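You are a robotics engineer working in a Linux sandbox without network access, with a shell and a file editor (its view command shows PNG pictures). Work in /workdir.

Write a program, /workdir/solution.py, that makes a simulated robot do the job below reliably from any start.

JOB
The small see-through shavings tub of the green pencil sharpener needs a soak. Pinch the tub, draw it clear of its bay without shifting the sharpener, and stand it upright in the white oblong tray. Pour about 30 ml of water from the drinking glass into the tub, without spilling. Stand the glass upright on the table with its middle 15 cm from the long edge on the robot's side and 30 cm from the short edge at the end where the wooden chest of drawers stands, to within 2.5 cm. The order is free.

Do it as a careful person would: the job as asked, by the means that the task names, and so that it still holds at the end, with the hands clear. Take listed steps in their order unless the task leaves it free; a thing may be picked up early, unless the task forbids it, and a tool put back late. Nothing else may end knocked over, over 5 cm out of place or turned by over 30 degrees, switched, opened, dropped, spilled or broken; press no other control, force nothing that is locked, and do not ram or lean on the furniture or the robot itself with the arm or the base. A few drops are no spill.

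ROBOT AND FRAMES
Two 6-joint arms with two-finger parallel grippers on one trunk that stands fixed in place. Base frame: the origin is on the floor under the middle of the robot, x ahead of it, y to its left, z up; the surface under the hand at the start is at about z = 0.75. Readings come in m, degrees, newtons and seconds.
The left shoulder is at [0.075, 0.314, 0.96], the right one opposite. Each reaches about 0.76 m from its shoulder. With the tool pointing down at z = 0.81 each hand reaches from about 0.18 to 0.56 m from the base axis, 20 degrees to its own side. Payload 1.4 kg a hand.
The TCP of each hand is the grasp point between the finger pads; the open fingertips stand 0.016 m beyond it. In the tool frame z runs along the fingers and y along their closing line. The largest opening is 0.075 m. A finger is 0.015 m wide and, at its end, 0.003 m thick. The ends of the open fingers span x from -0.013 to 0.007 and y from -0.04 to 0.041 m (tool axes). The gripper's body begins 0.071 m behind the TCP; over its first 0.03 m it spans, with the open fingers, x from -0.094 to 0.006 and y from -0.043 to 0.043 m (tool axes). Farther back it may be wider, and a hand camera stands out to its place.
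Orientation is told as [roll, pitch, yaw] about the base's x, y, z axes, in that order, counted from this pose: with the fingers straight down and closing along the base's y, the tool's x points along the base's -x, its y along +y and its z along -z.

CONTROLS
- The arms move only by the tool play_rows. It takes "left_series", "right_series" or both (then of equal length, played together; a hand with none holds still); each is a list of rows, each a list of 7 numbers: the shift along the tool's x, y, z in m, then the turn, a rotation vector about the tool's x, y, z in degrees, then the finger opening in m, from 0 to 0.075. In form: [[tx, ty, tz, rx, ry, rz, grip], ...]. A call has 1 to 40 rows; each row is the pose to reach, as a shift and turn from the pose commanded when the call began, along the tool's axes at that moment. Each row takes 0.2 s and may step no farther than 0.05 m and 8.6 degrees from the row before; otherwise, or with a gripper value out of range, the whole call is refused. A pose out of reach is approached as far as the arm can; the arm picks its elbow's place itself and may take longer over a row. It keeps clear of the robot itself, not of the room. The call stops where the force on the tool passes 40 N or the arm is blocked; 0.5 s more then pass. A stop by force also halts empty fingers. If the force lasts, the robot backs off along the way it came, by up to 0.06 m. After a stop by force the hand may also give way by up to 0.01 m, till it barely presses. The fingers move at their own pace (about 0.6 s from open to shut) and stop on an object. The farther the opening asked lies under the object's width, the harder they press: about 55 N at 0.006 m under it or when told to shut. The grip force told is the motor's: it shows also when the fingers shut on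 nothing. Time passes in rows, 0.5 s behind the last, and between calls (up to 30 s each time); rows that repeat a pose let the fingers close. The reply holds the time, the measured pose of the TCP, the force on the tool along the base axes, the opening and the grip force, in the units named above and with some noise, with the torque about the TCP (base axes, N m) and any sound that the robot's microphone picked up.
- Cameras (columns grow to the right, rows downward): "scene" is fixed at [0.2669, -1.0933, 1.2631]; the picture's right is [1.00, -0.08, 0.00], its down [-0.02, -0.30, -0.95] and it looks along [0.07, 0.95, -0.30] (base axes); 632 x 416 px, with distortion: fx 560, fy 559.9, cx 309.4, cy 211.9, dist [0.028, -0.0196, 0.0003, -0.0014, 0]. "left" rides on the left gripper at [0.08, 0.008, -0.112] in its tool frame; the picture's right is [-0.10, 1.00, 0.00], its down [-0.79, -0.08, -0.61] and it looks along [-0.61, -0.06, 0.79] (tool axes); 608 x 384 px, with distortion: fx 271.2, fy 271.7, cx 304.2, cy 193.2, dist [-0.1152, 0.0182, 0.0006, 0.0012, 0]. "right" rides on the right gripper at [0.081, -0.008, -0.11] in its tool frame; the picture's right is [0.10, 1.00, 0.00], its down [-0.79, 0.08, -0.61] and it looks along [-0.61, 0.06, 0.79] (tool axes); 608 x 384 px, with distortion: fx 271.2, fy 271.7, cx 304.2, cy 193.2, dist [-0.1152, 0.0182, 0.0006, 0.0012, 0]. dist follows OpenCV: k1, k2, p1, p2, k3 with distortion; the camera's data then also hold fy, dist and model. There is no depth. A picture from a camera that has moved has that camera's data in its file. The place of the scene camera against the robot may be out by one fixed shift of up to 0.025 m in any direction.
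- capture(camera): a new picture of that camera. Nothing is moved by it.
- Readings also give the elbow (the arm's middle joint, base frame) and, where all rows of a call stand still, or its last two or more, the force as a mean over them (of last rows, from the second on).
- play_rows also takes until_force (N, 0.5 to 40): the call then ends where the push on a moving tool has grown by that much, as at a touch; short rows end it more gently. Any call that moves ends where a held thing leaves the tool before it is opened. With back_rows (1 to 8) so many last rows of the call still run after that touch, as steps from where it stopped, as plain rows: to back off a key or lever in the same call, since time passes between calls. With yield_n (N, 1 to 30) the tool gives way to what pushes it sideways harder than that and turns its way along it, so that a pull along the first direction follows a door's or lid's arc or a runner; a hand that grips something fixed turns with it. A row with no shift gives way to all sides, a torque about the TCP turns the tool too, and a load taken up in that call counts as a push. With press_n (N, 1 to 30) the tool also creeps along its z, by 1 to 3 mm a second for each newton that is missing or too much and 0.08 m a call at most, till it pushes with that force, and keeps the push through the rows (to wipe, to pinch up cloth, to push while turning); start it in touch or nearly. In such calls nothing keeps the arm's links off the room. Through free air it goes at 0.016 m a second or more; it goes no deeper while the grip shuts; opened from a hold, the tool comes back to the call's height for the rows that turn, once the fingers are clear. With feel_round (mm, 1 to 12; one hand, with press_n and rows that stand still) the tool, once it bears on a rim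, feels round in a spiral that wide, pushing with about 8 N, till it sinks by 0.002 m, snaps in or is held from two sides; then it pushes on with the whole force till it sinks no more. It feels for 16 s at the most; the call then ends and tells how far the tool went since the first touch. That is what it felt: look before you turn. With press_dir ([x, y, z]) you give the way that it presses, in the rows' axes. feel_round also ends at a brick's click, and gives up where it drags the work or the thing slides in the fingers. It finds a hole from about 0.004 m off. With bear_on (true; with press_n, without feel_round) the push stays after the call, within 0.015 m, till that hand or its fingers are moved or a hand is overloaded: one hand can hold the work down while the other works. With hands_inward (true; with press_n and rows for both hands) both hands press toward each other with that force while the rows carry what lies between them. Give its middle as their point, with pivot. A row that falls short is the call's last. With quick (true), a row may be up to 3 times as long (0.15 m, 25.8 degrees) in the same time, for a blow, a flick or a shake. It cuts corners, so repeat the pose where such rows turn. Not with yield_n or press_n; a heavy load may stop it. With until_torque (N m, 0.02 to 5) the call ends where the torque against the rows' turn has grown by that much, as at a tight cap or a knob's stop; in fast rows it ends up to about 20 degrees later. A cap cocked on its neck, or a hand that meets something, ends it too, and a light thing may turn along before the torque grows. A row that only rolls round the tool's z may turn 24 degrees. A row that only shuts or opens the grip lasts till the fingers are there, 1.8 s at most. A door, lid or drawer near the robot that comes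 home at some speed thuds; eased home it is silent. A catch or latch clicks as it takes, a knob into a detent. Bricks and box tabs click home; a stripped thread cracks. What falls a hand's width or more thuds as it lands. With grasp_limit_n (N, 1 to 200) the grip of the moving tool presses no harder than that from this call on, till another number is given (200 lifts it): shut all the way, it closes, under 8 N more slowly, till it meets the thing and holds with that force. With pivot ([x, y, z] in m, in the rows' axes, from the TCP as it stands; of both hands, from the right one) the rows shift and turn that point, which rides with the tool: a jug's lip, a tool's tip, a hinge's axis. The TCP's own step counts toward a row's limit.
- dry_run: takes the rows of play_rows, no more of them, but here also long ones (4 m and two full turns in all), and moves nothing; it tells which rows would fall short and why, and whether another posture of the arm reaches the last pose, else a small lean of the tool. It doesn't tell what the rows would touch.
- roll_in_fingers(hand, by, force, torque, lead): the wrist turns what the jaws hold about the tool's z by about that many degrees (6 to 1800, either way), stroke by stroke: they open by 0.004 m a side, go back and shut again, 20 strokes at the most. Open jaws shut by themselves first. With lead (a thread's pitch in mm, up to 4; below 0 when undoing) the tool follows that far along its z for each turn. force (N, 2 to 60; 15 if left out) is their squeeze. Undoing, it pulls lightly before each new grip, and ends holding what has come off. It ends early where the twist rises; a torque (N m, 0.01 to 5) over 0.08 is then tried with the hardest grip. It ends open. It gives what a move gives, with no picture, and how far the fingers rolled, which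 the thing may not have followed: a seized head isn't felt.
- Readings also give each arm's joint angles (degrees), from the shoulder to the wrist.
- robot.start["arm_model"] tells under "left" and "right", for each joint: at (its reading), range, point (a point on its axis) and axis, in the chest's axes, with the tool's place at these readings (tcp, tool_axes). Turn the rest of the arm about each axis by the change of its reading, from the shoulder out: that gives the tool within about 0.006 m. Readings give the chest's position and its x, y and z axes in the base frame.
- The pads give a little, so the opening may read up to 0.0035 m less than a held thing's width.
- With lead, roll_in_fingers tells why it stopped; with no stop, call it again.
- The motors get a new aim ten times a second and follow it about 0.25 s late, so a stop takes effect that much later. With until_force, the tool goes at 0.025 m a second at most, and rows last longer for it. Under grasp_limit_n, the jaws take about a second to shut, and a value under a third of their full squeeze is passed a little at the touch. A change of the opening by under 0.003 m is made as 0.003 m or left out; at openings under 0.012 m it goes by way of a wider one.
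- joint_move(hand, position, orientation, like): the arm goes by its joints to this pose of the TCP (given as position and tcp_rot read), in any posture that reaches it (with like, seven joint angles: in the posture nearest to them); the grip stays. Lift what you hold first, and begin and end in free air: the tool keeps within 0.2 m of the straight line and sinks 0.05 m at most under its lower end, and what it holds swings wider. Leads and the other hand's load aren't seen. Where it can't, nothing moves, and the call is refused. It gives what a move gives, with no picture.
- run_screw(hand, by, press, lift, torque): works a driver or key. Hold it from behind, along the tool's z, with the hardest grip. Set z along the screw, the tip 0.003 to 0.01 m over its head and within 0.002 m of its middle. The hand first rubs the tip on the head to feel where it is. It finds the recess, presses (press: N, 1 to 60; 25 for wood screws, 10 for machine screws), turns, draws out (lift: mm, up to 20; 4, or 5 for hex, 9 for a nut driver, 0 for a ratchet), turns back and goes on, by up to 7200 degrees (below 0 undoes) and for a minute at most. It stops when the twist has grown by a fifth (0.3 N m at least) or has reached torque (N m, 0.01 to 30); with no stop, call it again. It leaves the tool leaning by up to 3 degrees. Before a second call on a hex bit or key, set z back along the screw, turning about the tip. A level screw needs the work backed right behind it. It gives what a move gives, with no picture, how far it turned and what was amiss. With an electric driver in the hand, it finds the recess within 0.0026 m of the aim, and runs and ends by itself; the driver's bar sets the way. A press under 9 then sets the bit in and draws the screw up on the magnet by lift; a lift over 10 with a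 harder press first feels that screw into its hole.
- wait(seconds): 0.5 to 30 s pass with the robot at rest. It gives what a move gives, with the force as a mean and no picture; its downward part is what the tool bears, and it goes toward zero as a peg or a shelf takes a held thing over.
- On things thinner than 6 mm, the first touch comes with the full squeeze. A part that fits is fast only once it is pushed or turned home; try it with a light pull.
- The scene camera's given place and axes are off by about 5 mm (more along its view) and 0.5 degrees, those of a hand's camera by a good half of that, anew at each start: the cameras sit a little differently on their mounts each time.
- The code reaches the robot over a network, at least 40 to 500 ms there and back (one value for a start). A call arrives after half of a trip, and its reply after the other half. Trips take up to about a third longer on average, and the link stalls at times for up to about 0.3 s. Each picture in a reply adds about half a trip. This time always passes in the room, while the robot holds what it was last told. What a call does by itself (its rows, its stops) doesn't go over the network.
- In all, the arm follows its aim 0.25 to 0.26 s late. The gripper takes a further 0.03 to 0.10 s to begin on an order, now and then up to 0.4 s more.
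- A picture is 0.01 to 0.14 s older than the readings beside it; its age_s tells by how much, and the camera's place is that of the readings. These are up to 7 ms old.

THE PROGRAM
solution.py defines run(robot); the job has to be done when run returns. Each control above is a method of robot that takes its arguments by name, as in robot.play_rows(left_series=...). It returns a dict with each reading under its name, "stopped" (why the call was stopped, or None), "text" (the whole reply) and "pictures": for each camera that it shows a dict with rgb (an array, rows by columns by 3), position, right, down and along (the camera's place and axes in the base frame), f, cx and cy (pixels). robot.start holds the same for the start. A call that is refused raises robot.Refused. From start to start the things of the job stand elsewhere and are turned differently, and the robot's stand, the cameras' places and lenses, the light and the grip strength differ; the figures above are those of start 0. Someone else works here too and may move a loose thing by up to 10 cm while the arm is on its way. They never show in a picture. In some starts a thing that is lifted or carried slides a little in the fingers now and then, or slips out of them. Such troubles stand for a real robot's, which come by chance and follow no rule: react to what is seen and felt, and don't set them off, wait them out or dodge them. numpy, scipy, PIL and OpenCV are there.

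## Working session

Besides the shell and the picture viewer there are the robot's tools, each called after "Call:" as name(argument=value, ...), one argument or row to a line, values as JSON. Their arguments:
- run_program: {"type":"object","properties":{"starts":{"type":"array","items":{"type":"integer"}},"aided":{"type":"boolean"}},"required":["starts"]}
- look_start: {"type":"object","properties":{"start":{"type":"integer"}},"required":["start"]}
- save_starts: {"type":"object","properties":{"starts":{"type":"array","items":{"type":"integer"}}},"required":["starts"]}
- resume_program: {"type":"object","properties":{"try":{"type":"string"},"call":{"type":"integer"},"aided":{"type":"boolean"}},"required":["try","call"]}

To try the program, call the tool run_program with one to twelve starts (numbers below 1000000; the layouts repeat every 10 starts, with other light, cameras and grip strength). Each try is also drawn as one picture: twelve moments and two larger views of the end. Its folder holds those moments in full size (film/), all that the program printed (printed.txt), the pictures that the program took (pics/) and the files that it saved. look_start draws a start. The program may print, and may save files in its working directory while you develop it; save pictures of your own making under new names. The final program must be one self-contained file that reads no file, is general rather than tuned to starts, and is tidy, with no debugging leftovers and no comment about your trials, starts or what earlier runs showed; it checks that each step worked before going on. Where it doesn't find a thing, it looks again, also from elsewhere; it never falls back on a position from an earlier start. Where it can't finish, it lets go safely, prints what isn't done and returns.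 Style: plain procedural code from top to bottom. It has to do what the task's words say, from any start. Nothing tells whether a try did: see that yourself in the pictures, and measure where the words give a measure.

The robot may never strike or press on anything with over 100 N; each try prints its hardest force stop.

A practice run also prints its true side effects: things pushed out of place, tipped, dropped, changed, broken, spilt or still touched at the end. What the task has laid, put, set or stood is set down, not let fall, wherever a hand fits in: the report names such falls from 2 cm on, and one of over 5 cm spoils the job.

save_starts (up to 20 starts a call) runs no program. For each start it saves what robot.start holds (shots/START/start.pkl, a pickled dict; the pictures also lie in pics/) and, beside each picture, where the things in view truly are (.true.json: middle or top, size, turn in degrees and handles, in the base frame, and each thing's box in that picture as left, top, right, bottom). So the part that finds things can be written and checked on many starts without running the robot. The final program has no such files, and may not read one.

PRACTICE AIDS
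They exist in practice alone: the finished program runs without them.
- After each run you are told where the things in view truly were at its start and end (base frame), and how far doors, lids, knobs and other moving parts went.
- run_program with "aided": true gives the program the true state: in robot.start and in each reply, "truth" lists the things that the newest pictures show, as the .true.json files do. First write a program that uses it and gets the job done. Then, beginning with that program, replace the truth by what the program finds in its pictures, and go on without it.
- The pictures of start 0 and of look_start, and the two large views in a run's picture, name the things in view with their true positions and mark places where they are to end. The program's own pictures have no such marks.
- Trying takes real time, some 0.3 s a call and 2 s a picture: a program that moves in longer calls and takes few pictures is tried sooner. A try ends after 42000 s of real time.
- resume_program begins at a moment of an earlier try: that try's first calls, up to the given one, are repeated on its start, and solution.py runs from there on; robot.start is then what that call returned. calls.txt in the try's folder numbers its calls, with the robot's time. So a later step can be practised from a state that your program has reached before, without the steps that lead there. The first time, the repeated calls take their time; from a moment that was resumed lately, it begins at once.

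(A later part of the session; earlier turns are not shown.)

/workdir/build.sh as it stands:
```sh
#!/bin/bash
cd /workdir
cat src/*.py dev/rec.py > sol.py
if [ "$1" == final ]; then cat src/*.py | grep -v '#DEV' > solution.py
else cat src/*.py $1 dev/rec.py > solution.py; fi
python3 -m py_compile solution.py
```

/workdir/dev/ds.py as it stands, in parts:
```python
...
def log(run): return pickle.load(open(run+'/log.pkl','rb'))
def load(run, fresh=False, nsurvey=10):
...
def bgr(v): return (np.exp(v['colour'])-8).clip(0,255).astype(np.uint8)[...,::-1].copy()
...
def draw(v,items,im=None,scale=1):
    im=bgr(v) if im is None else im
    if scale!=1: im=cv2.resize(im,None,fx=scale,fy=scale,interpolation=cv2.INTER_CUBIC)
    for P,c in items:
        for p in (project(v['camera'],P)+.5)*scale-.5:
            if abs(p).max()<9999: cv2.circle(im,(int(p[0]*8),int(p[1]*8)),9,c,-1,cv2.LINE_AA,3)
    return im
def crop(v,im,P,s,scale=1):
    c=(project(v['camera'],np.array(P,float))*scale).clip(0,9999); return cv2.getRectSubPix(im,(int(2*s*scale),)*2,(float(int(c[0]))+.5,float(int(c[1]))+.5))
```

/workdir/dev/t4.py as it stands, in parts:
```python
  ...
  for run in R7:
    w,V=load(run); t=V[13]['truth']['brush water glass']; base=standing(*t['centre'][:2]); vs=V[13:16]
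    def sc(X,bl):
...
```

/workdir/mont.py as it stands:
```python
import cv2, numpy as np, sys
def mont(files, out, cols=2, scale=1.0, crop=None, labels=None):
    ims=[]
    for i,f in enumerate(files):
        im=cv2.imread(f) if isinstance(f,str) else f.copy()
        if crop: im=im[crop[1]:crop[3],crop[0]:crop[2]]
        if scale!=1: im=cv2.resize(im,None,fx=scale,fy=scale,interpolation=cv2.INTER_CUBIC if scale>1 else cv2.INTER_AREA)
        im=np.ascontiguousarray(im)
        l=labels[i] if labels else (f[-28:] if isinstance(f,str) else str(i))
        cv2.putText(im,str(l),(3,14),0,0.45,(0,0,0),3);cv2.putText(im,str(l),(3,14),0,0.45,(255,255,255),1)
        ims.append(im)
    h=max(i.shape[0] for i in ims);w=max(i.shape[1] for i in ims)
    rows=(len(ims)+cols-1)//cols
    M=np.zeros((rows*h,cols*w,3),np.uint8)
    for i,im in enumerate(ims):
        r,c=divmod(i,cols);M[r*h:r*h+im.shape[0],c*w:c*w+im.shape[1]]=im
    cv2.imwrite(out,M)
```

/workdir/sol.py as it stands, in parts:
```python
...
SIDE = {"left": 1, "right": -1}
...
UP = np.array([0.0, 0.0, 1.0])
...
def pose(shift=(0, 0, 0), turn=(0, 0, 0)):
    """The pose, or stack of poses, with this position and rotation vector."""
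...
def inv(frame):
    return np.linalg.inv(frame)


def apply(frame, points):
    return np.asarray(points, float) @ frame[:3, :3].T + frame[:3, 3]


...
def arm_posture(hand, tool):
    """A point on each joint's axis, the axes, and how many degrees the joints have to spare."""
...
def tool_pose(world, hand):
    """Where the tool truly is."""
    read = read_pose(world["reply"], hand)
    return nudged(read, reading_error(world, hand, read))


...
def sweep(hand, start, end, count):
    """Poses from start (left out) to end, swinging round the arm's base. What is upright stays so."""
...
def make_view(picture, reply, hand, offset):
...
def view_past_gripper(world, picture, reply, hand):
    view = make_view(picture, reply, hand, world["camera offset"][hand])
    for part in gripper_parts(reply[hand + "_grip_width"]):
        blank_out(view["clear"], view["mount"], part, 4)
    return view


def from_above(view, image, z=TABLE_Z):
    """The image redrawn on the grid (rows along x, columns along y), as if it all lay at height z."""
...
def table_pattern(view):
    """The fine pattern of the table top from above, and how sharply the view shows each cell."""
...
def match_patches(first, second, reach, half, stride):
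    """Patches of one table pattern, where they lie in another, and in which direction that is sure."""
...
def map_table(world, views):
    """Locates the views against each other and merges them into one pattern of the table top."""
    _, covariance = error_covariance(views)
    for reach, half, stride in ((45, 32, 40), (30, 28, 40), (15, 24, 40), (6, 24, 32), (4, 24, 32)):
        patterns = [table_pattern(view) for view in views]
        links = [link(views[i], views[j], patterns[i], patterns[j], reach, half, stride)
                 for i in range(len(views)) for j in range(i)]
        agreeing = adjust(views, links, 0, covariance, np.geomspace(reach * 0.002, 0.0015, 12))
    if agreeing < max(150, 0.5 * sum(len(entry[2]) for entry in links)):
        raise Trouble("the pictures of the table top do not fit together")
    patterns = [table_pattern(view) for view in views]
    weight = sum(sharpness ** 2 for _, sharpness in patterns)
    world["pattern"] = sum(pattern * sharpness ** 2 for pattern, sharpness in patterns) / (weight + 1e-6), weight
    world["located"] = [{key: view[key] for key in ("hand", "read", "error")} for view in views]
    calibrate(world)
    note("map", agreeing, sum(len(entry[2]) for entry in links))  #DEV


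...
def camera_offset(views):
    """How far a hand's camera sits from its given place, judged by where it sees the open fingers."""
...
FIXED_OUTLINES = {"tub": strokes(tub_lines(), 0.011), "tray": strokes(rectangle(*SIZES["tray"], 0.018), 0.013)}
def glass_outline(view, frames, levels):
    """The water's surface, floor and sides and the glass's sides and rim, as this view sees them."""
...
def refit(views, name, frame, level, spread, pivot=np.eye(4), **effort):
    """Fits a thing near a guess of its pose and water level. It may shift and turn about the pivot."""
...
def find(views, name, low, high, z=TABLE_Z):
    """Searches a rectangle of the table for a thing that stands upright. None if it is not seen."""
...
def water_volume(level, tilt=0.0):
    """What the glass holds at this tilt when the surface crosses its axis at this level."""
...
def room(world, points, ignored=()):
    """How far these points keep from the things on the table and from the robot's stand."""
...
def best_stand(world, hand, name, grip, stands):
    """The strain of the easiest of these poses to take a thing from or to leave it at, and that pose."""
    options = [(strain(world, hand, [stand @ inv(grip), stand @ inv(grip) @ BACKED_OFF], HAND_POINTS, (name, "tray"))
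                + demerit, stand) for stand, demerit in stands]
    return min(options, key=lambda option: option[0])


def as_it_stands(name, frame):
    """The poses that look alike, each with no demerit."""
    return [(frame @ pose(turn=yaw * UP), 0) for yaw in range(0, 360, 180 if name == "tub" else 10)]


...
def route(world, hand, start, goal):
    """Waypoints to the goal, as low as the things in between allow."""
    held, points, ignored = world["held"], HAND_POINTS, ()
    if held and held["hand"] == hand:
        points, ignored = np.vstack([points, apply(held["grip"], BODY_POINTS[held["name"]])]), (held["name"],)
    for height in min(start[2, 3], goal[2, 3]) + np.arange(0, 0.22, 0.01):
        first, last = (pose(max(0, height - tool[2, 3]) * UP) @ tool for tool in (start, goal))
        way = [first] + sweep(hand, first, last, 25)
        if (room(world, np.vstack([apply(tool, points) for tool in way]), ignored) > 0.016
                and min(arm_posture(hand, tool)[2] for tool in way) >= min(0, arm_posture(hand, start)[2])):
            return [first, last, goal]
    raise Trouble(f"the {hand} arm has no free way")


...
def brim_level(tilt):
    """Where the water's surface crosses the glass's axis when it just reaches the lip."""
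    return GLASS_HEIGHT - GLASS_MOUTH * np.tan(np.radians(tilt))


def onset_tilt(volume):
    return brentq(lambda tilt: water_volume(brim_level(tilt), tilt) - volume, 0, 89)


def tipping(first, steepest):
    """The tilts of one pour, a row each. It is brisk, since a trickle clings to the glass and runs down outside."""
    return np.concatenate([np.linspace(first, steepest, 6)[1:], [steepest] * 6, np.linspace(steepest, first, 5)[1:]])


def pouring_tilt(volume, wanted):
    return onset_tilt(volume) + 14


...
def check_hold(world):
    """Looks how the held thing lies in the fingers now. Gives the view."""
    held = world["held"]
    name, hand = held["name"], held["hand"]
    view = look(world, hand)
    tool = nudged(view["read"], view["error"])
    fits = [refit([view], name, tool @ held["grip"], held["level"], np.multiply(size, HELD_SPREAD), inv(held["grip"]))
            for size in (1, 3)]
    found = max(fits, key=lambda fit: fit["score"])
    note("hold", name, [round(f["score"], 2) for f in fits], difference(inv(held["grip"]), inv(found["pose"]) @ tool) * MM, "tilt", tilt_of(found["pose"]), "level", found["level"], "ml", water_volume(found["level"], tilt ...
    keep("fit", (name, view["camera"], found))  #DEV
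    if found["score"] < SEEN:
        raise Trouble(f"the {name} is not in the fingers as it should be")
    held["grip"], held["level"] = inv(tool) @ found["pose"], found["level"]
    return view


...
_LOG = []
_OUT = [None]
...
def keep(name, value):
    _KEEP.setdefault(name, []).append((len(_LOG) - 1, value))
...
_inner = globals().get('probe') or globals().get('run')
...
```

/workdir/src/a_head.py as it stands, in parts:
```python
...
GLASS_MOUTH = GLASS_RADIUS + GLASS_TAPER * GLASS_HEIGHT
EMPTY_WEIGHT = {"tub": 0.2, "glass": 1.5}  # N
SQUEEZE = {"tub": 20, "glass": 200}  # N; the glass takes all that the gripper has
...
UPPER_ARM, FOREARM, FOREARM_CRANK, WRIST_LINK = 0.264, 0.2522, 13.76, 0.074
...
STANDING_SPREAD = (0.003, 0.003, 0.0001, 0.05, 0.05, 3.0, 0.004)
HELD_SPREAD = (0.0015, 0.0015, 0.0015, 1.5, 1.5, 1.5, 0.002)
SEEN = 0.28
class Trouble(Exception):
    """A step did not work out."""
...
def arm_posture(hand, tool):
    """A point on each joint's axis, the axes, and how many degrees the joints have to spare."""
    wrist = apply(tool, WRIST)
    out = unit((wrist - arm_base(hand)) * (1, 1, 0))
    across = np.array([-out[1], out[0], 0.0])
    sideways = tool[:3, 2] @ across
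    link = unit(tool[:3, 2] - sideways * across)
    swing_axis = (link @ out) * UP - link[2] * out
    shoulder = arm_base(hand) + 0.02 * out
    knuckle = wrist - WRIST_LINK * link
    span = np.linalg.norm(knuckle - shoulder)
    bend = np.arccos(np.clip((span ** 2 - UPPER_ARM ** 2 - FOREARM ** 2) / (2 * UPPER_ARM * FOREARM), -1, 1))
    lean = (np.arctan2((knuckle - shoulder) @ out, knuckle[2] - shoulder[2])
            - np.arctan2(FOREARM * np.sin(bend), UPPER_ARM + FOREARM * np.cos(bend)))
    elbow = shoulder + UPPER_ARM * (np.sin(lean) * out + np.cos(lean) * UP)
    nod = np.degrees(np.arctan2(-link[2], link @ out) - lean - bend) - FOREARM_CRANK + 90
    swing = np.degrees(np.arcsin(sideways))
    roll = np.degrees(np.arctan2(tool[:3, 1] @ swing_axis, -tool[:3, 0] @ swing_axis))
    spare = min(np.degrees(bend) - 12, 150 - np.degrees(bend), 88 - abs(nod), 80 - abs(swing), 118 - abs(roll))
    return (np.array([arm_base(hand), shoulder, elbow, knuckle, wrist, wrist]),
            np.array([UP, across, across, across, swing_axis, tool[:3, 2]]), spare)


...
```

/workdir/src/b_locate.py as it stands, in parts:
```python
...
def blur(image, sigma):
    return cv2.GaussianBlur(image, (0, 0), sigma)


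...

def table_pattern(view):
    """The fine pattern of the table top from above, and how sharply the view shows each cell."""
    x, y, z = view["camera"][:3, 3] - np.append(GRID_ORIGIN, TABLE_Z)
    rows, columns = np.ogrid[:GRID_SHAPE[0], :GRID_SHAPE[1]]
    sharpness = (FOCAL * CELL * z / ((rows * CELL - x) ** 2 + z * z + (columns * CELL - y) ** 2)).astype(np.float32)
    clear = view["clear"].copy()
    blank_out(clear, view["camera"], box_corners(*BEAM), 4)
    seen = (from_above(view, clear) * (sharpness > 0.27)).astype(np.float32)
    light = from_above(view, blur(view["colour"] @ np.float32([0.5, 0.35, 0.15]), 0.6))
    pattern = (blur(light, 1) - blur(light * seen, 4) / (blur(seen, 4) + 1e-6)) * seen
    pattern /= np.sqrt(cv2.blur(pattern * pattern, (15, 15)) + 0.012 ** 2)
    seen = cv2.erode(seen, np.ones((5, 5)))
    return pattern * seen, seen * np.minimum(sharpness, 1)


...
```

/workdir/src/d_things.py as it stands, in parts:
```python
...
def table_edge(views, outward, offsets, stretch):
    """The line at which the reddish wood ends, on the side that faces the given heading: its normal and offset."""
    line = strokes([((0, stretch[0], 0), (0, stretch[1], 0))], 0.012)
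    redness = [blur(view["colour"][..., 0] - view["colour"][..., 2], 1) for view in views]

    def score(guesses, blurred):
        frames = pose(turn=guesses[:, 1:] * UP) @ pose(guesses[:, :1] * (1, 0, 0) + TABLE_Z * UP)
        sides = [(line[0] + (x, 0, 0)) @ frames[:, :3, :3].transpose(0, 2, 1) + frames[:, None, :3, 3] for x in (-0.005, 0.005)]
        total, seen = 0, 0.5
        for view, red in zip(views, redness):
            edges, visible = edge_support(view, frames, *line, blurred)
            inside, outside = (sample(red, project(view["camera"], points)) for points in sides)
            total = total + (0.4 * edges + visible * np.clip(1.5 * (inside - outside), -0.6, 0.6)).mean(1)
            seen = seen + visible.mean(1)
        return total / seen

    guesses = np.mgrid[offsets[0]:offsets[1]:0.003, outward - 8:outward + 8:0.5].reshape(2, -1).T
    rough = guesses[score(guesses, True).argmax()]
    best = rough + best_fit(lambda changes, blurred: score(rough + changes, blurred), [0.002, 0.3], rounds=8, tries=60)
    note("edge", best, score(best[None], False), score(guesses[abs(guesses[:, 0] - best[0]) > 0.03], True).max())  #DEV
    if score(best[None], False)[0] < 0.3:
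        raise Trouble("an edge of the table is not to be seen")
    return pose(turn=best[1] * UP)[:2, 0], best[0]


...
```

View /workdir/runs/008_start0/film.png

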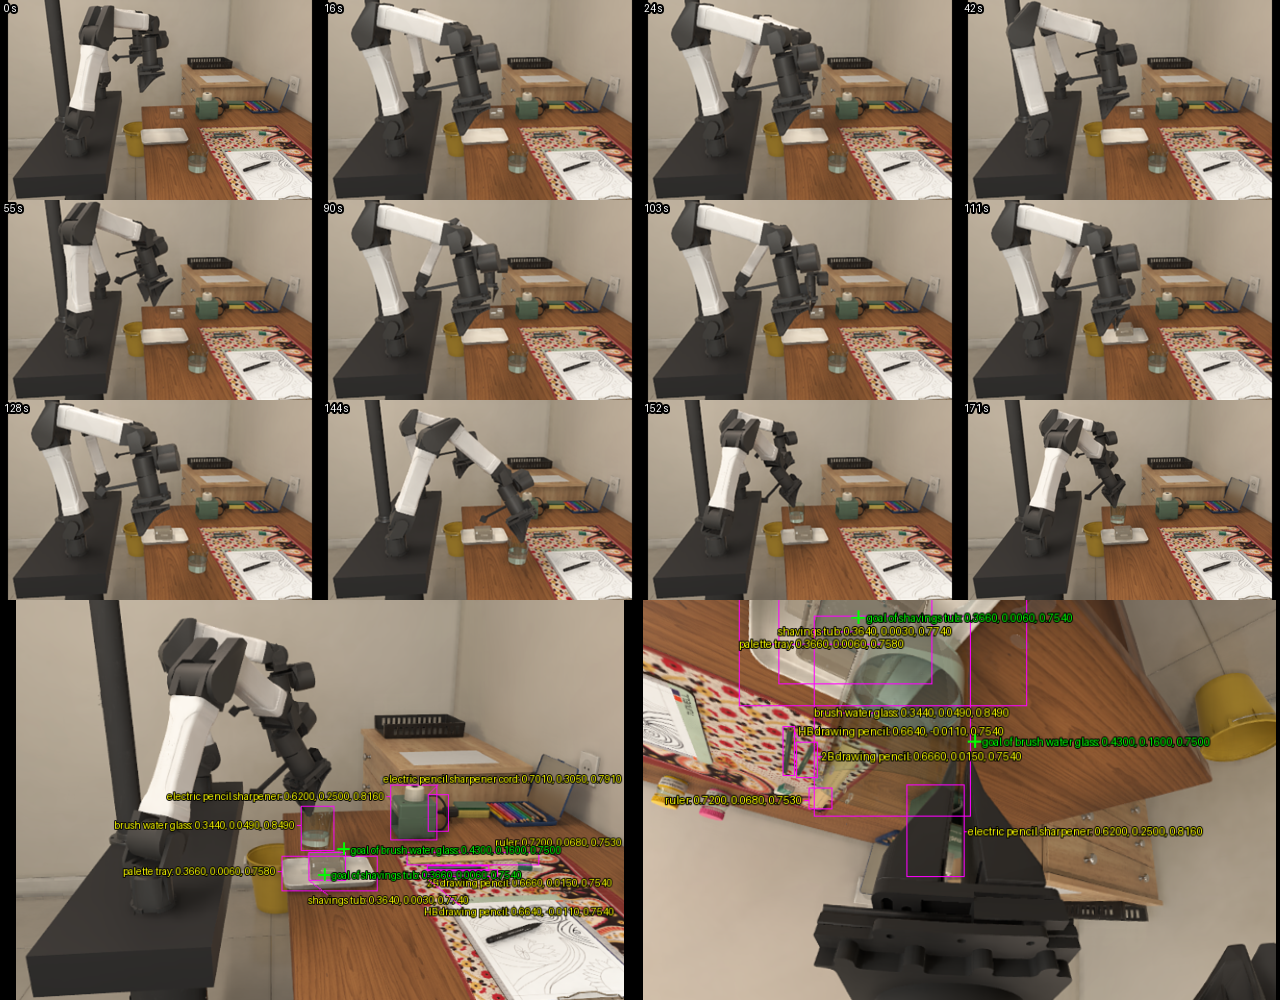

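```bash
cd /workdir && cat >> dev/ds.py <<'E'

import sol as _sol
class End(BaseException): pass
class Replay:
    Refused=type('Refused',(Exception,),{})
    def __init__(s,run): s.L=log(run); s.start=s.L[0][2]; s.k=0
    def __getattr__(s,name):
        def f(**kw):
            s.k+=1
            if s.k>=len(s.L) or s.L[s.k][0]!=name: raise End(s.k)
            _sol._LOG.append(0); return s.L[s.k][2]
        return f
def replay(run,say=None):
    """runs sol's program on logged replies; gives world, {call: view}"""
    W=[];V={}; nw,vp=_sol.new_world,_sol.view_past_gripper; r=Replay(run); _sol._LOG[:]=[0]; _sol._OUT[0]=say
    ids={id(x[2]['pictures'][x[1]['camera']]):k for k,x in enumerate(r.L) if x[0]=='capture'}
    _sol.new_world=lambda rb:(W.append(nw(rb)),W[0])[1]
    def vp2(w,p,*a):
        v=vp(w,p,*a); k=ids[id(p)]; V[k]=v; v['truth']={t['name']:t for t in r.L[k][2].get('truth') or []}; return v
    _sol.view_past_gripper=vp2
    try: _sol._inner(r)
    except (End,Trouble) as e: print('replay ended',repr(e))
    finally: _sol.new_world,_sol.view_past_gripper=nw,vp
    return W[0],V
def outline_points(v,name,f):
    P=FIXED_OUTLINES[name][0] if name in FIXED_OUTLINES else glass_outline(v,f['pose'][None],np.array([f['level']]))[0][0]
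    return apply(f['pose'],P)
def fits_picture(run,names=('glass',),size=110,scale=1.5,cols=4,calls=None):
    L=log(run); ims=[];lab=[]
    for k,(name,cam,f) in pickle.load(open(run+'/keep.pkl','rb'))['fit']:
        if name not in names or (calls and k not in calls): continue
        h=L[k][1]['camera']; last=[x[2] for x in L[:k] if 'left_position' in x[2]][-1]
        v=make_view(L[k][2]['pictures'][h],last,h,np.eye(4)); v['camera']=cam; P=outline_points(v,name,f)
        ims.append(crop(v,draw(v,[(P,(0,255,0))],scale=scale),P.mean(0),size,scale)); lab.append(f'{k} {name} {f["score"]:.2f}')
    mont(ims,'/workdir/v/a.png',cols,labels=lab)
E
cd dev && cat > t9.py <<'E'
from ds import *
run='/workdir/runs/008_start0'
w,V=replay(run)
held=w['held']; c,s=best_stand(w,'right','glass',held['grip'],as_it_stands('glass',w['goal'])); print(c)
start=tool_pose(w,'right'); goal=pose(.02*UP)@s@inv(held['grip'])
print(arm_posture('right',start)[2],[round(arm_posture('right',t)[2]) for t in sweep('right',start,goal,10)])
for k in (49,53,55,57,60,62): print(k,V[k]['truth']['brush water glass'])
fits_picture(run,('glass','tub'),cols=4,calls=(36,43,53,55,57,60,62))
E
python3 t9.py
```

```text
poured 43.8 ml
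replay ended Trouble('the right arm has no free way')
0.7396939261314587
55.43383818618991 [56, 56, 56, 52, 48, 43, 38, 31, 23, 13]
49 {'name': 'brush water glass', 'centre': [0.456, -0.266, 0.793], 'size': [0.074, 0.072, 0.085], 'yaw': -18.0, 'tilt': 0, 'foot_top_z': [0.75, 0.835]}
53 {'name': 'brush water glass', 'centre': [0.456, -0.267, 0.825], 'size': [0.074, 0.072, 0.085], 'yaw': -15.0, 'tilt': 2, 'foot_top_z': [0.78, 0.87]}
55 {'name': 'brush water glass', 'centre': [0.34, 0.064, 0.847], 'size': [0.074, 0.072, 0.085], 'yaw': 43.0, 'tilt': 2, 'foot_top_z': [0.803, 0.891]}
57 {'name': 'brush water glass', 'centre': [0.332, 0.065, 0.839], 'size': [0.074, 0.072, 0.085], 'yaw': 39.0, 'tilt': 44, 'foot_top_z': [0.778, 0.901]}
60 {'name': 'brush water glass', 'centre': [0.334, 0.064, 0.839], 'size': [0.074, 0.072, 0.085], 'yaw': 41.0, 'tilt': 46, 'foot_top_z': [0.778, 0.9]}
62 {'name': 'brush water glass', 'centre': [0.344, 0.049, 0.849], 'size': [0.074, 0.072, 0.085], 'yaw': 46.0, 'tilt': 6, 'foot_top_z': [0.803, 0.895]}
```

View /workdir/v/a.png

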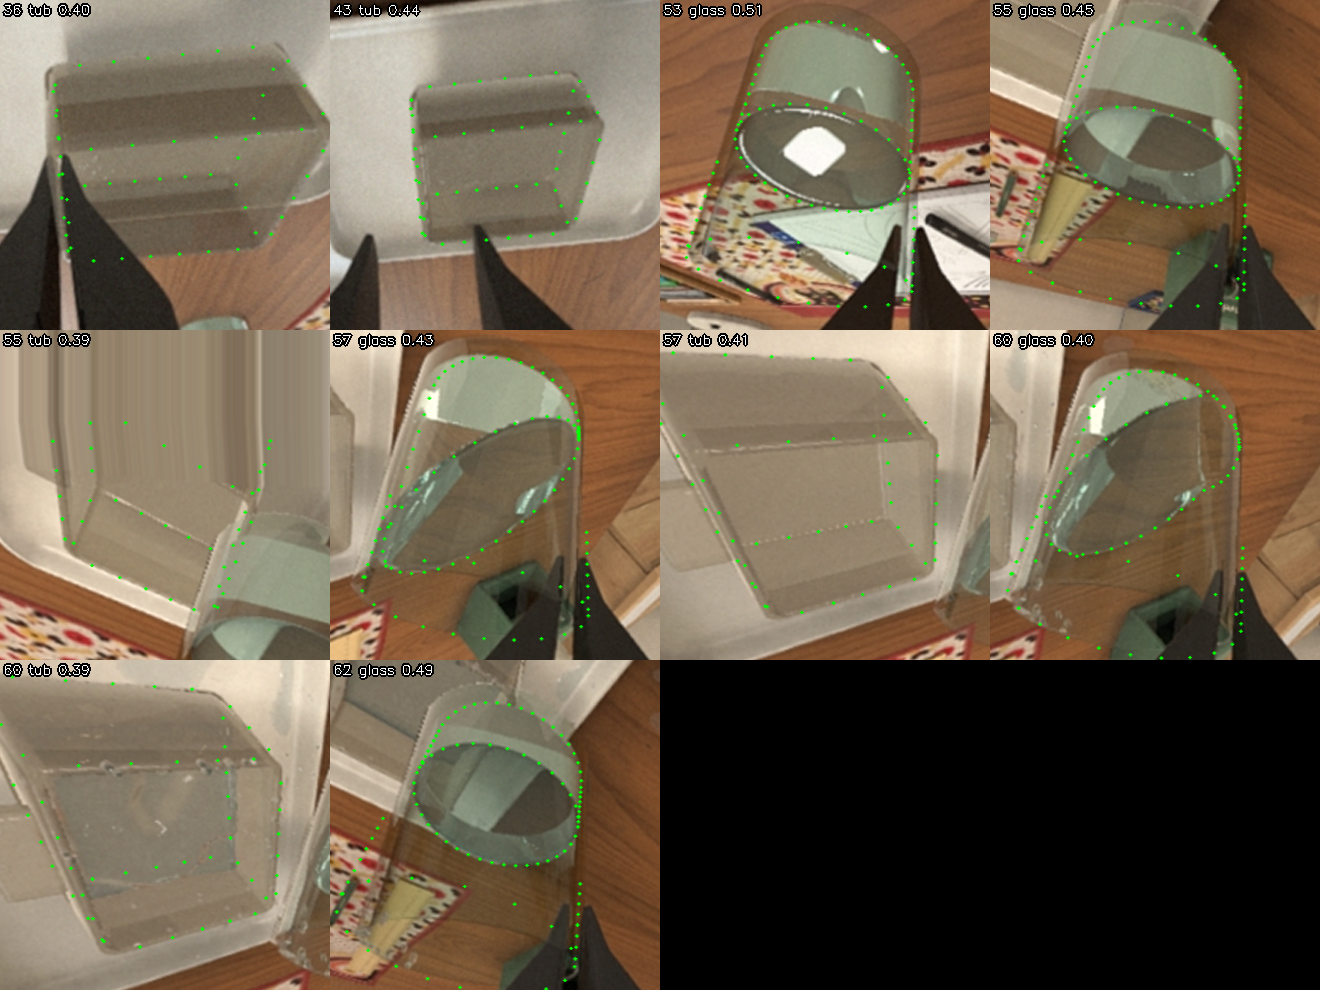

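```bash
cd /workdir/dev && cat > t10.py <<'E'
from ds import *
import sol
run='/workdir/runs/'+sys.argv[1]
w,V=load(run); S=V[:10]
pat=[table_pattern(v) for v in S]
for i in range(10):
    row=[]
    for j in range(i):
        a,b,s=match_patches(pat[i],pat[j],22,24,24)
        d=(b-a)[:,:2]*1000
        row.append('%3d/%3d(%3d,%3d)'%((np.linalg.norm(d,axis=1)<1.5).sum(),len(d),*np.median(d,0)) if len(d) else ' '*16)
    print(i,*row)
ims=[]
for hs in (S[:5],S[5:]):
    W=0;M=0
    for v in hs:
        s=table_pattern(v)[1]**4; W=W+s; M=M+from_above(v,bgr(v)).astype(np.float32)*s[...,None]
    ims.append((M/(W[...,None]+1e-9)).astype(np.uint8)[200:700][::-1,::-1])
mont(ims,'/workdir/v/a.png',1)
E
python3 t10.py 008_start0
```

```text
0
1  19/ 59(  0,  0)
2  31/ 77(  0,  0)  35/ 61(  0,  0)
3                   18/ 42(  0,  0)   1/ 17(  0,-10)
4   6/ 29(  0,  0)  36/ 98(  0,  0)  25/ 64(  0,  0)  49/ 86(  0,  0)
5                                                      0/  1(  1, 11)                 
6                   14/ 45(  0,  0)   0/ 18(  0,-10)  10/ 60(  0,  3)  18/ 70(  0, 11)  48/ 77(  0,  0)
7                    0/  7(  0, 18)                    0/  9(  0, 17)   0/ 16(  0, 17)  92/116(  0,  0)  35/ 48(  0,  0)
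8   0/  3( -2, 17)  10/ 52(  0,  0)   0/ 14(  0, 16)   9/ 86(  0, 15)   8/ 67(  0, 15)                   17/ 45(  0,  0)   1/ 10(  0, -2)
9   0/  3(  0, 16)  13/ 79(  0, 15)   0/ 23(  0, 16)   8/ 70(  0, 15)   8/ 86(  0, 16)  21/ 36(  0,  0)  53/ 97(  0, -1)  24/ 59(  0, -1)  63/ 79(  0,  0)
```

View /workdir/v/a.png

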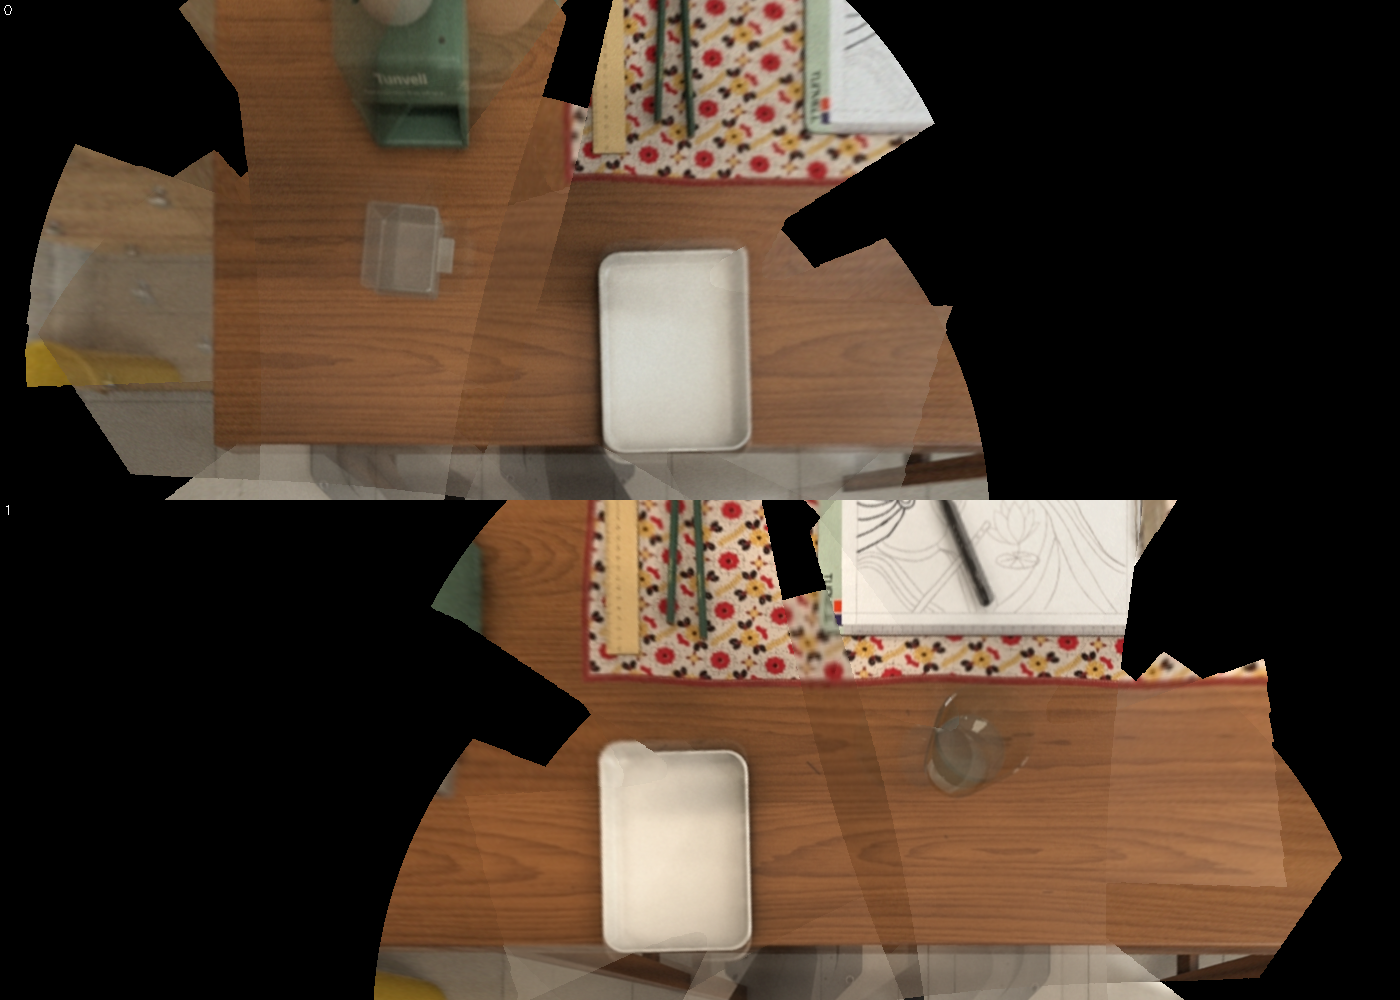

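```bash
cd /workdir && python3 - <<'E'
p='/workdir/src/b_locate.py'; s=open(p).read()
s=s.replace("((45, 32, 40), (30, 28, 40), (15, 24, 40), (6, 24, 32), (4, 24, 32))","((45, 32, 40), (30, 28, 36), (25, 24, 28), (22, 24, 24), (10, 24, 24), (4, 24, 24))")
open(p,'w').write(s)
E
./build.sh; cd dev; cat > t11.py <<'E'
from ds import *
import sol,time
for run in sys.argv[1:]:
    t0=time.time(); L=log(run); V=[];T={}
    for name,kw,r in L:
        if 'left_position' in r: last=r
        T={**{t['name']:t for t in r.get('truth') or []},**T}
        if name=='capture' and len(V)<10: V.append((r['pictures'][kw['camera']],last,kw['camera']))
    w={'calibration':np.zeros(42),'camera offset':{h:camera_offset([make_view(*s,np.eye(4)) for s in V if s[2]==h]) for h in SIDE}}
    S=[view_past_gripper(w,*s) for s in V]; map_table(w,S); t1=time.time()-t0
    pat=[table_pattern(v) for v in S]; d=[]
    for i in range(5):
        for j in range(5,10):
            a,b,s=match_patches(pat[i],pat[j],22,24,24); d+=list((b-a)[:,:2]*1000)
    d=np.array(d); c=np.array(T['palette tray']['centre'][:2])
    tr=[find(s,'tray',c-.03,c+.03) for s in (S[:5],S[5:])]
    print(run[-11:],round(t1),'cross',(np.linalg.norm(d,axis=1)<1.5).sum(),len(d),np.median(d,0).round(1),'tray L,R',*[((f['pose'][:2,3]-c)*1000).round(1) if f else None for f in tr],flush=True)
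E
(python3 t11.py ../runs/008_start0 ../runs/007_start{0,1,2,4} & python3 t11.py ../runs/007_start{7,9,15,16}; wait)
```

```text
/008_start0 9 cross 96 675 [  0.1 -15.2] tray L,R [9.6 5.7] [ 10.  -11.2]
/007_start7 9 cross 378 806 [-0.   0.6] tray L,R [-5.7  1.3] [-6.1  0.9]
/007_start0 10 cross 104 722 [  0.2 -15.1] tray L,R [9.8 5.5] [ 10.3 -11.3]
/007_start9 11 cross 712 1026 [-0.  0.] tray L,R [-11.1  -2. ] [-11.1  -0.5]
/007_start1 10 cross 387 766 [-0.   0.3] tray L,R [-9.7 -2.3] [-9.6 -3.1]
007_start15 10 cross 678 1010 [0.  0.1] tray L,R [13.2  0.6] [13.3  0.5]
/007_start2 10 cross 518 955 [0.  0.2] tray L,R [ 1.  -1.1] [ 1.  -1.8]
007_start16 10 cross 464 895 [0.  0.3] tray L,R [5.7 7.1] [5.6 6.8]
/007_start4 10 cross 343 789 [0.  0.6] tray L,R [-1.6 -1.3] [-2.2 -1.4]
```

```bash
cd /workdir && python3 - <<'E'
p='/workdir/src/b_locate.py'; s=open(p).read()
s=s.replace('''    clear = view["clear"].copy()
''','''    pale = cv2.erode(np.uint8(redness(view) < 0.4), np.ones((13, 13)))  # the tray, the floor and such lie at other heights
    clear = view["clear"] * (1 - cv2.dilate(pale, np.ones((25, 25))))
''').replace('''def table_pattern(view):''','''def redness(view):
    return blur(view["colour"][..., 0] - view["colour"][..., 2], 1)


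def table_pattern(view):''')
open(p,'w').write(s)
p='/workdir/src/d_things.py'; s=open(p).read()
s=s.replace('''    redness = [blur(view["colour"][..., 0] - view["colour"][..., 2], 1) for view in views]
''','''    reds = [redness(view) for view in views]
''').replace("zip(views, redness)","zip(views, reds)")
open(p,'w').write(s)
E
./build.sh; cd dev; (python3 t11.py ../runs/008_start0 ../runs/007_start{0,1,2,4} & python3 t11.py ../runs/007_start{7,9,15,16}; wait)
python3 - <<'E'
from ds import *
ims=[]
for s in range(20):
    st=pickle.load(open(f'/workdir/shots/{s}/start.pkl','rb'))
    for h in ('right',):
        v=make_view(st['pictures'][h],st,h,np.eye(4)); r=redness(v)
        pale=cv2.dilate(cv2.erode(np.uint8(r<0.4),np.ones((13,13))),np.ones((25,25)))
        im=bgr(v); im[pale>0]=im[pale>0]//2+np.uint8([120,0,0]); ims.append(im[50:450,50:730])
mont(ims,'/workdir/v/a.png',5,.4)
E
```

```text
/008_start0 7 cross 155 178 [-0.   0.1] tray L,R [ 9.5 -3. ] [ 9.4 -3.3]
/007_start7 7 cross 134 165 [-0. -0.] tray L,R [-6.4 -0.1] [-6.5 -0.5]
/007_start0 6 cross 165 172 [-0.  0.] tray L,R [ 9.5 -3.4] [ 9.2 -3.8]
/007_start9 6 cross 476 516 [-0.  -0.1] tray L,R [-13.1  -1.6] [-12.7  -0.5]
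/007_start1 6 cross 228 240 [-0. -0.] tray L,R [-9.9 -2.8] [-9.7 -3.1]
007_start15 7 cross 334 350 [ 0.  -0.1] tray L,R [12.9  0.5] [13.   0.4]
/007_start2 6 cross 102 150 [ 0.  -0.1] tray L,R [ 0.5 -1.4] [ 0.5 -2.2]
007_start16 7 cross 342 440 [ 0. -0.] tray L,R [6.3 6.3] [6.2 6.1]
/007_start4 5 cross 107 113 [-0.  0.] tray L,R [-2.5 -1.5] [-2.5 -1.2]
```

View /workdir/v/a.png

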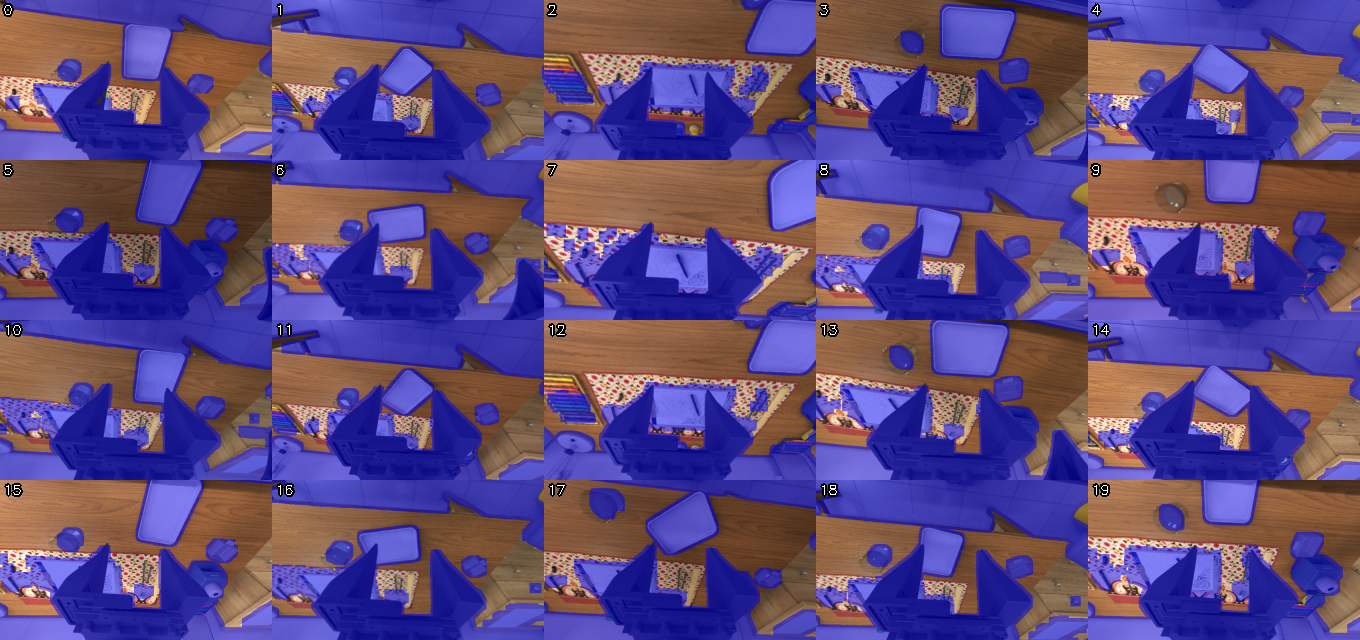

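```bash
cd /workdir/dev; python3 - <<'E'
from ds import *
out=[]
for s in range(20):
    st=pickle.load(open(f'/workdir/shots/{s}/start.pkl','rb'))
    for h in SIDE:
        v=view_past_gripper({'camera offset':{h:np.eye(4)}},st['pictures'][h],st,h); r=redness(v); c=v['clear']>0
        lum=v['colour'][...,2]; b=c&(lum>np.percentile(lum[c],97))
        out.append('%d%s %.2f/%.2f'%(s,h[0],np.percentile(r[c],85),np.median(r[b])))
print(' | '.join(out))
E
cat > t9.py <<'E'
from ds import *
run='/workdir/runs/008_start0'
w,V=replay(run,open('/tmp/say.txt','w'))
held=w['held']; c,s=best_stand(w,'right','glass',held['grip'],as_it_stands('glass',w['goal'])); print(c)
start=tool_pose(w,'right'); goal=pose(.02*UP)@s@inv(held['grip'])
for dz in (-.02,0,.02,.04,.06): print(dz,arm_posture('right',pose(dz*UP)@goal)[2])
E
python3 t9.py; grep -E 'locate|again|hold' /tmp/say.txt | cut -c1-170
```

```text
0l 0.68/-0.01 | 0r 0.88/0.16 | 1l 0.65/0.02 | 1r 0.72/0.03 | 2l 0.79/0.03 | 2r 0.78/0.01 | 3l 0.74/-0.01 | 3r 0.81/0.01 | 4l 0.55/nan | 4r 0.70/-0.01 | 5l 0.79/0.02 | 5r 0.80/0.01 | 6l 0.73/-0.01 | 6r 0.76/0.08 | 7l 0.63/-0.00 | 7r 0.74/0.00 | 8l 0.56/-0.03 | 8r 0.70/0.02 | 9l 0.81/0.02 | 9r 0.93/0.11 | 10l 0.73/0.00 | 10r 0.71/0.01 | 11l 0.68/0.01 | 11r 0.74/0.06 | 12l 0.79/0.06 | 12r 0.79/0.02 | 13l 0.86/0.04 | 13r 0.85/0.01 | 14l 0.68/0.03 | 14r 0.79/0.08 | 15l 0.75/nan | 15r 0.82/0.01 | 16l 0.68/0.02 | 16r 0.74/0.04 | 17l 0.72/-0.01 | 17r 0.86/0.11 | 18l 0.64/0.02 | 18r 0.74/0.05 | 19l 0.75/-0.01 | 19r 0.80/0.01
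replay ended Trouble('something holds the left arm back')
[26] locate left 44 44 [-0.917  2.275  0.276 -0.005 -0.38   0.252]
[26] again tub 0.5396 [-0.633 -0.838  0.034  0.013  0.013 -0.015] 0.0014
numpy/_core/fromnumeric.py:3860: RuntimeWarning: Mean of empty slice.
  return _methods._mean(a, axis=axis, dtype=dtype,
numpy/_core/_methods.py:144: RuntimeWarning: invalid value encountered in divide
  ret = ret.dtype.type(ret / rcount)
Traceback (most recent call last):
  File "/workdir/dev/t9.py", line 4, in <module>
    held=w['held']; c,s=best_stand(w,'right','glass',held['grip'],as_it_stands('glass',w['goal'])); print(c)
                                                     ~~~~^^^^^^^^
TypeError: 'NoneType' object is not subscriptable
```

```bash
cd /workdir && python3 - <<'E'
def sub(p,*pairs):
    p='/workdir/src/'+p; s=open(p).read()
    for a,b in pairs:
        assert a in s,(p,a); s=s.replace(a,b)
    open(p,'w').write(s)
def between(p,a,b,new):
    p='/workdir/src/'+p; s=open(p).read(); i=s.index(a); j=s.index(b,i) if b else len(s); open(p,'w').write(s[:i]+new+s[j:])
import inspect
open('/workdir/dev/ed.py','w').write('''def sub(p,*pairs):
    p='/workdir/src/'+p; s=open(p).read()
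    for a,b in pairs:
        assert a in s,(p,a); s=s.replace(a,b)
    open(p,'w').write(s)
def between(p,a,b,new):
    p='/workdir/src/'+p; s=open(p).read(); i=s.index(a); j=s.index(b,i) if b else len(s); open(p,'w').write(s[:i]+new+s[j:])
''')
sub('b_locate.py',('''    pale = cv2.erode(np.uint8(redness(view) < 0.4), np.ones((13, 13)))  # the tray, the floor and such lie at other heights
    clear = view["clear"] * (1 - cv2.dilate(pale, np.ones((25, 25))))
''','''    red = redness(view)
    pale = np.uint8(red < max(0.2, np.percentile(red[view["clear"] > 0], 85) - 0.42))  # the tray, the floor and such
    clear = view["clear"] * (1 - cv2.dilate(cv2.erode(pale, np.ones((13, 13))), np.ones((25, 25))))
'''))
sub('a_head.py',('''    spare = min(np.degrees(bend) - 12, 150''','''    slack = UPPER_ARM + FOREARM - 0.003 - span
    spare = min(600 * slack, 150'''),
('HELD_SPREAD = (0.0015, 0.0015, 0.0015, 1.5, 1.5, 1.5, 0.002)','HELD_SPREAD = (0.0007, 0.0004, 0.0007, 0.3, 0.5, 0.3, 0.003)\nSLID_SPREAD = (0.005, 0.0005, 0.005, 0.5, 6.0, 0.5, 0.003)'))
sub('f_job.py',('''    fits = [refit([view], name, tool @ held["grip"], held["level"], np.multiply(size, HELD_SPREAD), inv(held["grip"]))
            for size in (1, 3)]
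    found = max(fits, key=lambda fit: fit["score"])
''','''    fits = [refit([view], name, tool @ held["grip"], held["level"], spread, inv(held["grip"]))
            for spread in (HELD_SPREAD, SLID_SPREAD)]
    found = fits[int(fits[1]["score"] > fits[0]["score"] + 0.03)]
'''))
between('e_plan.py','    for height in min(start','    raise Trouble(f"the {hand} arm has no','''    for rises in sorted(np.mgrid[0:0.2:0.015, 0:0.2:0.015].reshape(2, -1).T, key=np.linalg.norm):
        first, last = pose(rises[:, None] * UP) @ [start, goal]
        way = [first] + sweep(hand, first, last, 25)
        if (min(arm_posture(hand, tool)[2] for tool in way) >= min(0, arm_posture(hand, start)[2])
                and room(world, np.vstack([apply(tool, points) for tool in way]), ignored) > 0.012):
            return [first, last, goal]
''')
between('e_plan.py','def pouring_tilt',None,'''def outflow(volume, tilts):
    """How much runs out during these rows. The lip is a weir: the flow goes with the square of what lies above it."""
    left = volume
    for tilt in np.interp(np.arange(0, len(tilts), 0.25), np.arange(len(tilts)), tilts):
        left -= 0.05 * WEIR * max(0, left - water_volume(brim_level(tilt), tilt)) ** 2
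    return volume - left


def pouring_tilt(volume, wanted):
    first = onset_tilt(volume) - 8
    return brentq(lambda steepest: outflow(volume, tipping(first, steepest)) - min(wanted, volume / 2), first, 89.9)
''')
sub('a_head.py',('EMPTY_WEIGHT =','WEIR = 0.02  # ml/s over the lip for the square of the ml that stand above it\nEMPTY_WEIGHT ='))
E
./build.sh; python3 - <<'E'
from sol import *
for t in (63,65,66,67,68): print(t,outflow(109,tipping(45,t)))
print(pouring_tilt(109,30),pouring_tilt(138,30),onset_tilt(138))
E
cd dev; python3 t8.py | grep -E 'grasp|no hand' | cut -c12- | paste - -
```

```text
63 26.534610490014842
65 33.472636744477114
66 36.89561960669057
67 40.2710028634455
68 43.58883199278013
63.99753670518951 57.37995979488059 46.49940843950403
tub 0.9791 left pitch 15 yaw -5	glass 1.6236 right pitch 35 yaw 130
tub 1.3295 left pitch 25 yaw 44	glass 1.549 right pitch 35 yaw 110
tub 1.9482 left pitch 25 yaw -41	glass 2.3228 left pitch 25 yaw 160
tub 1.1331 left pitch 15 yaw -64	glass 1.9562 right pitch 35 yaw 180
tub 1.0903 left pitch 25 yaw -10	glass 1.516 right pitch 35 yaw 120
tub 1.9156 left pitch 35 yaw -108	glass 1.8288 right pitch 35 yaw 160
tub 1.2857 left pitch 25 yaw 51	glass 1.3974 right pitch 25 yaw 110
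tub 1.0297 left pitch 25 yaw -108	glass 1.7894 right pitch 25 yaw 170
tub 0.9966 left pitch 25 yaw 124	glass 1.5809 right pitch 35 yaw 130
tub 3.0943 left pitch 25 yaw 4	glass 2.543 right pitch 15 yaw 150
```

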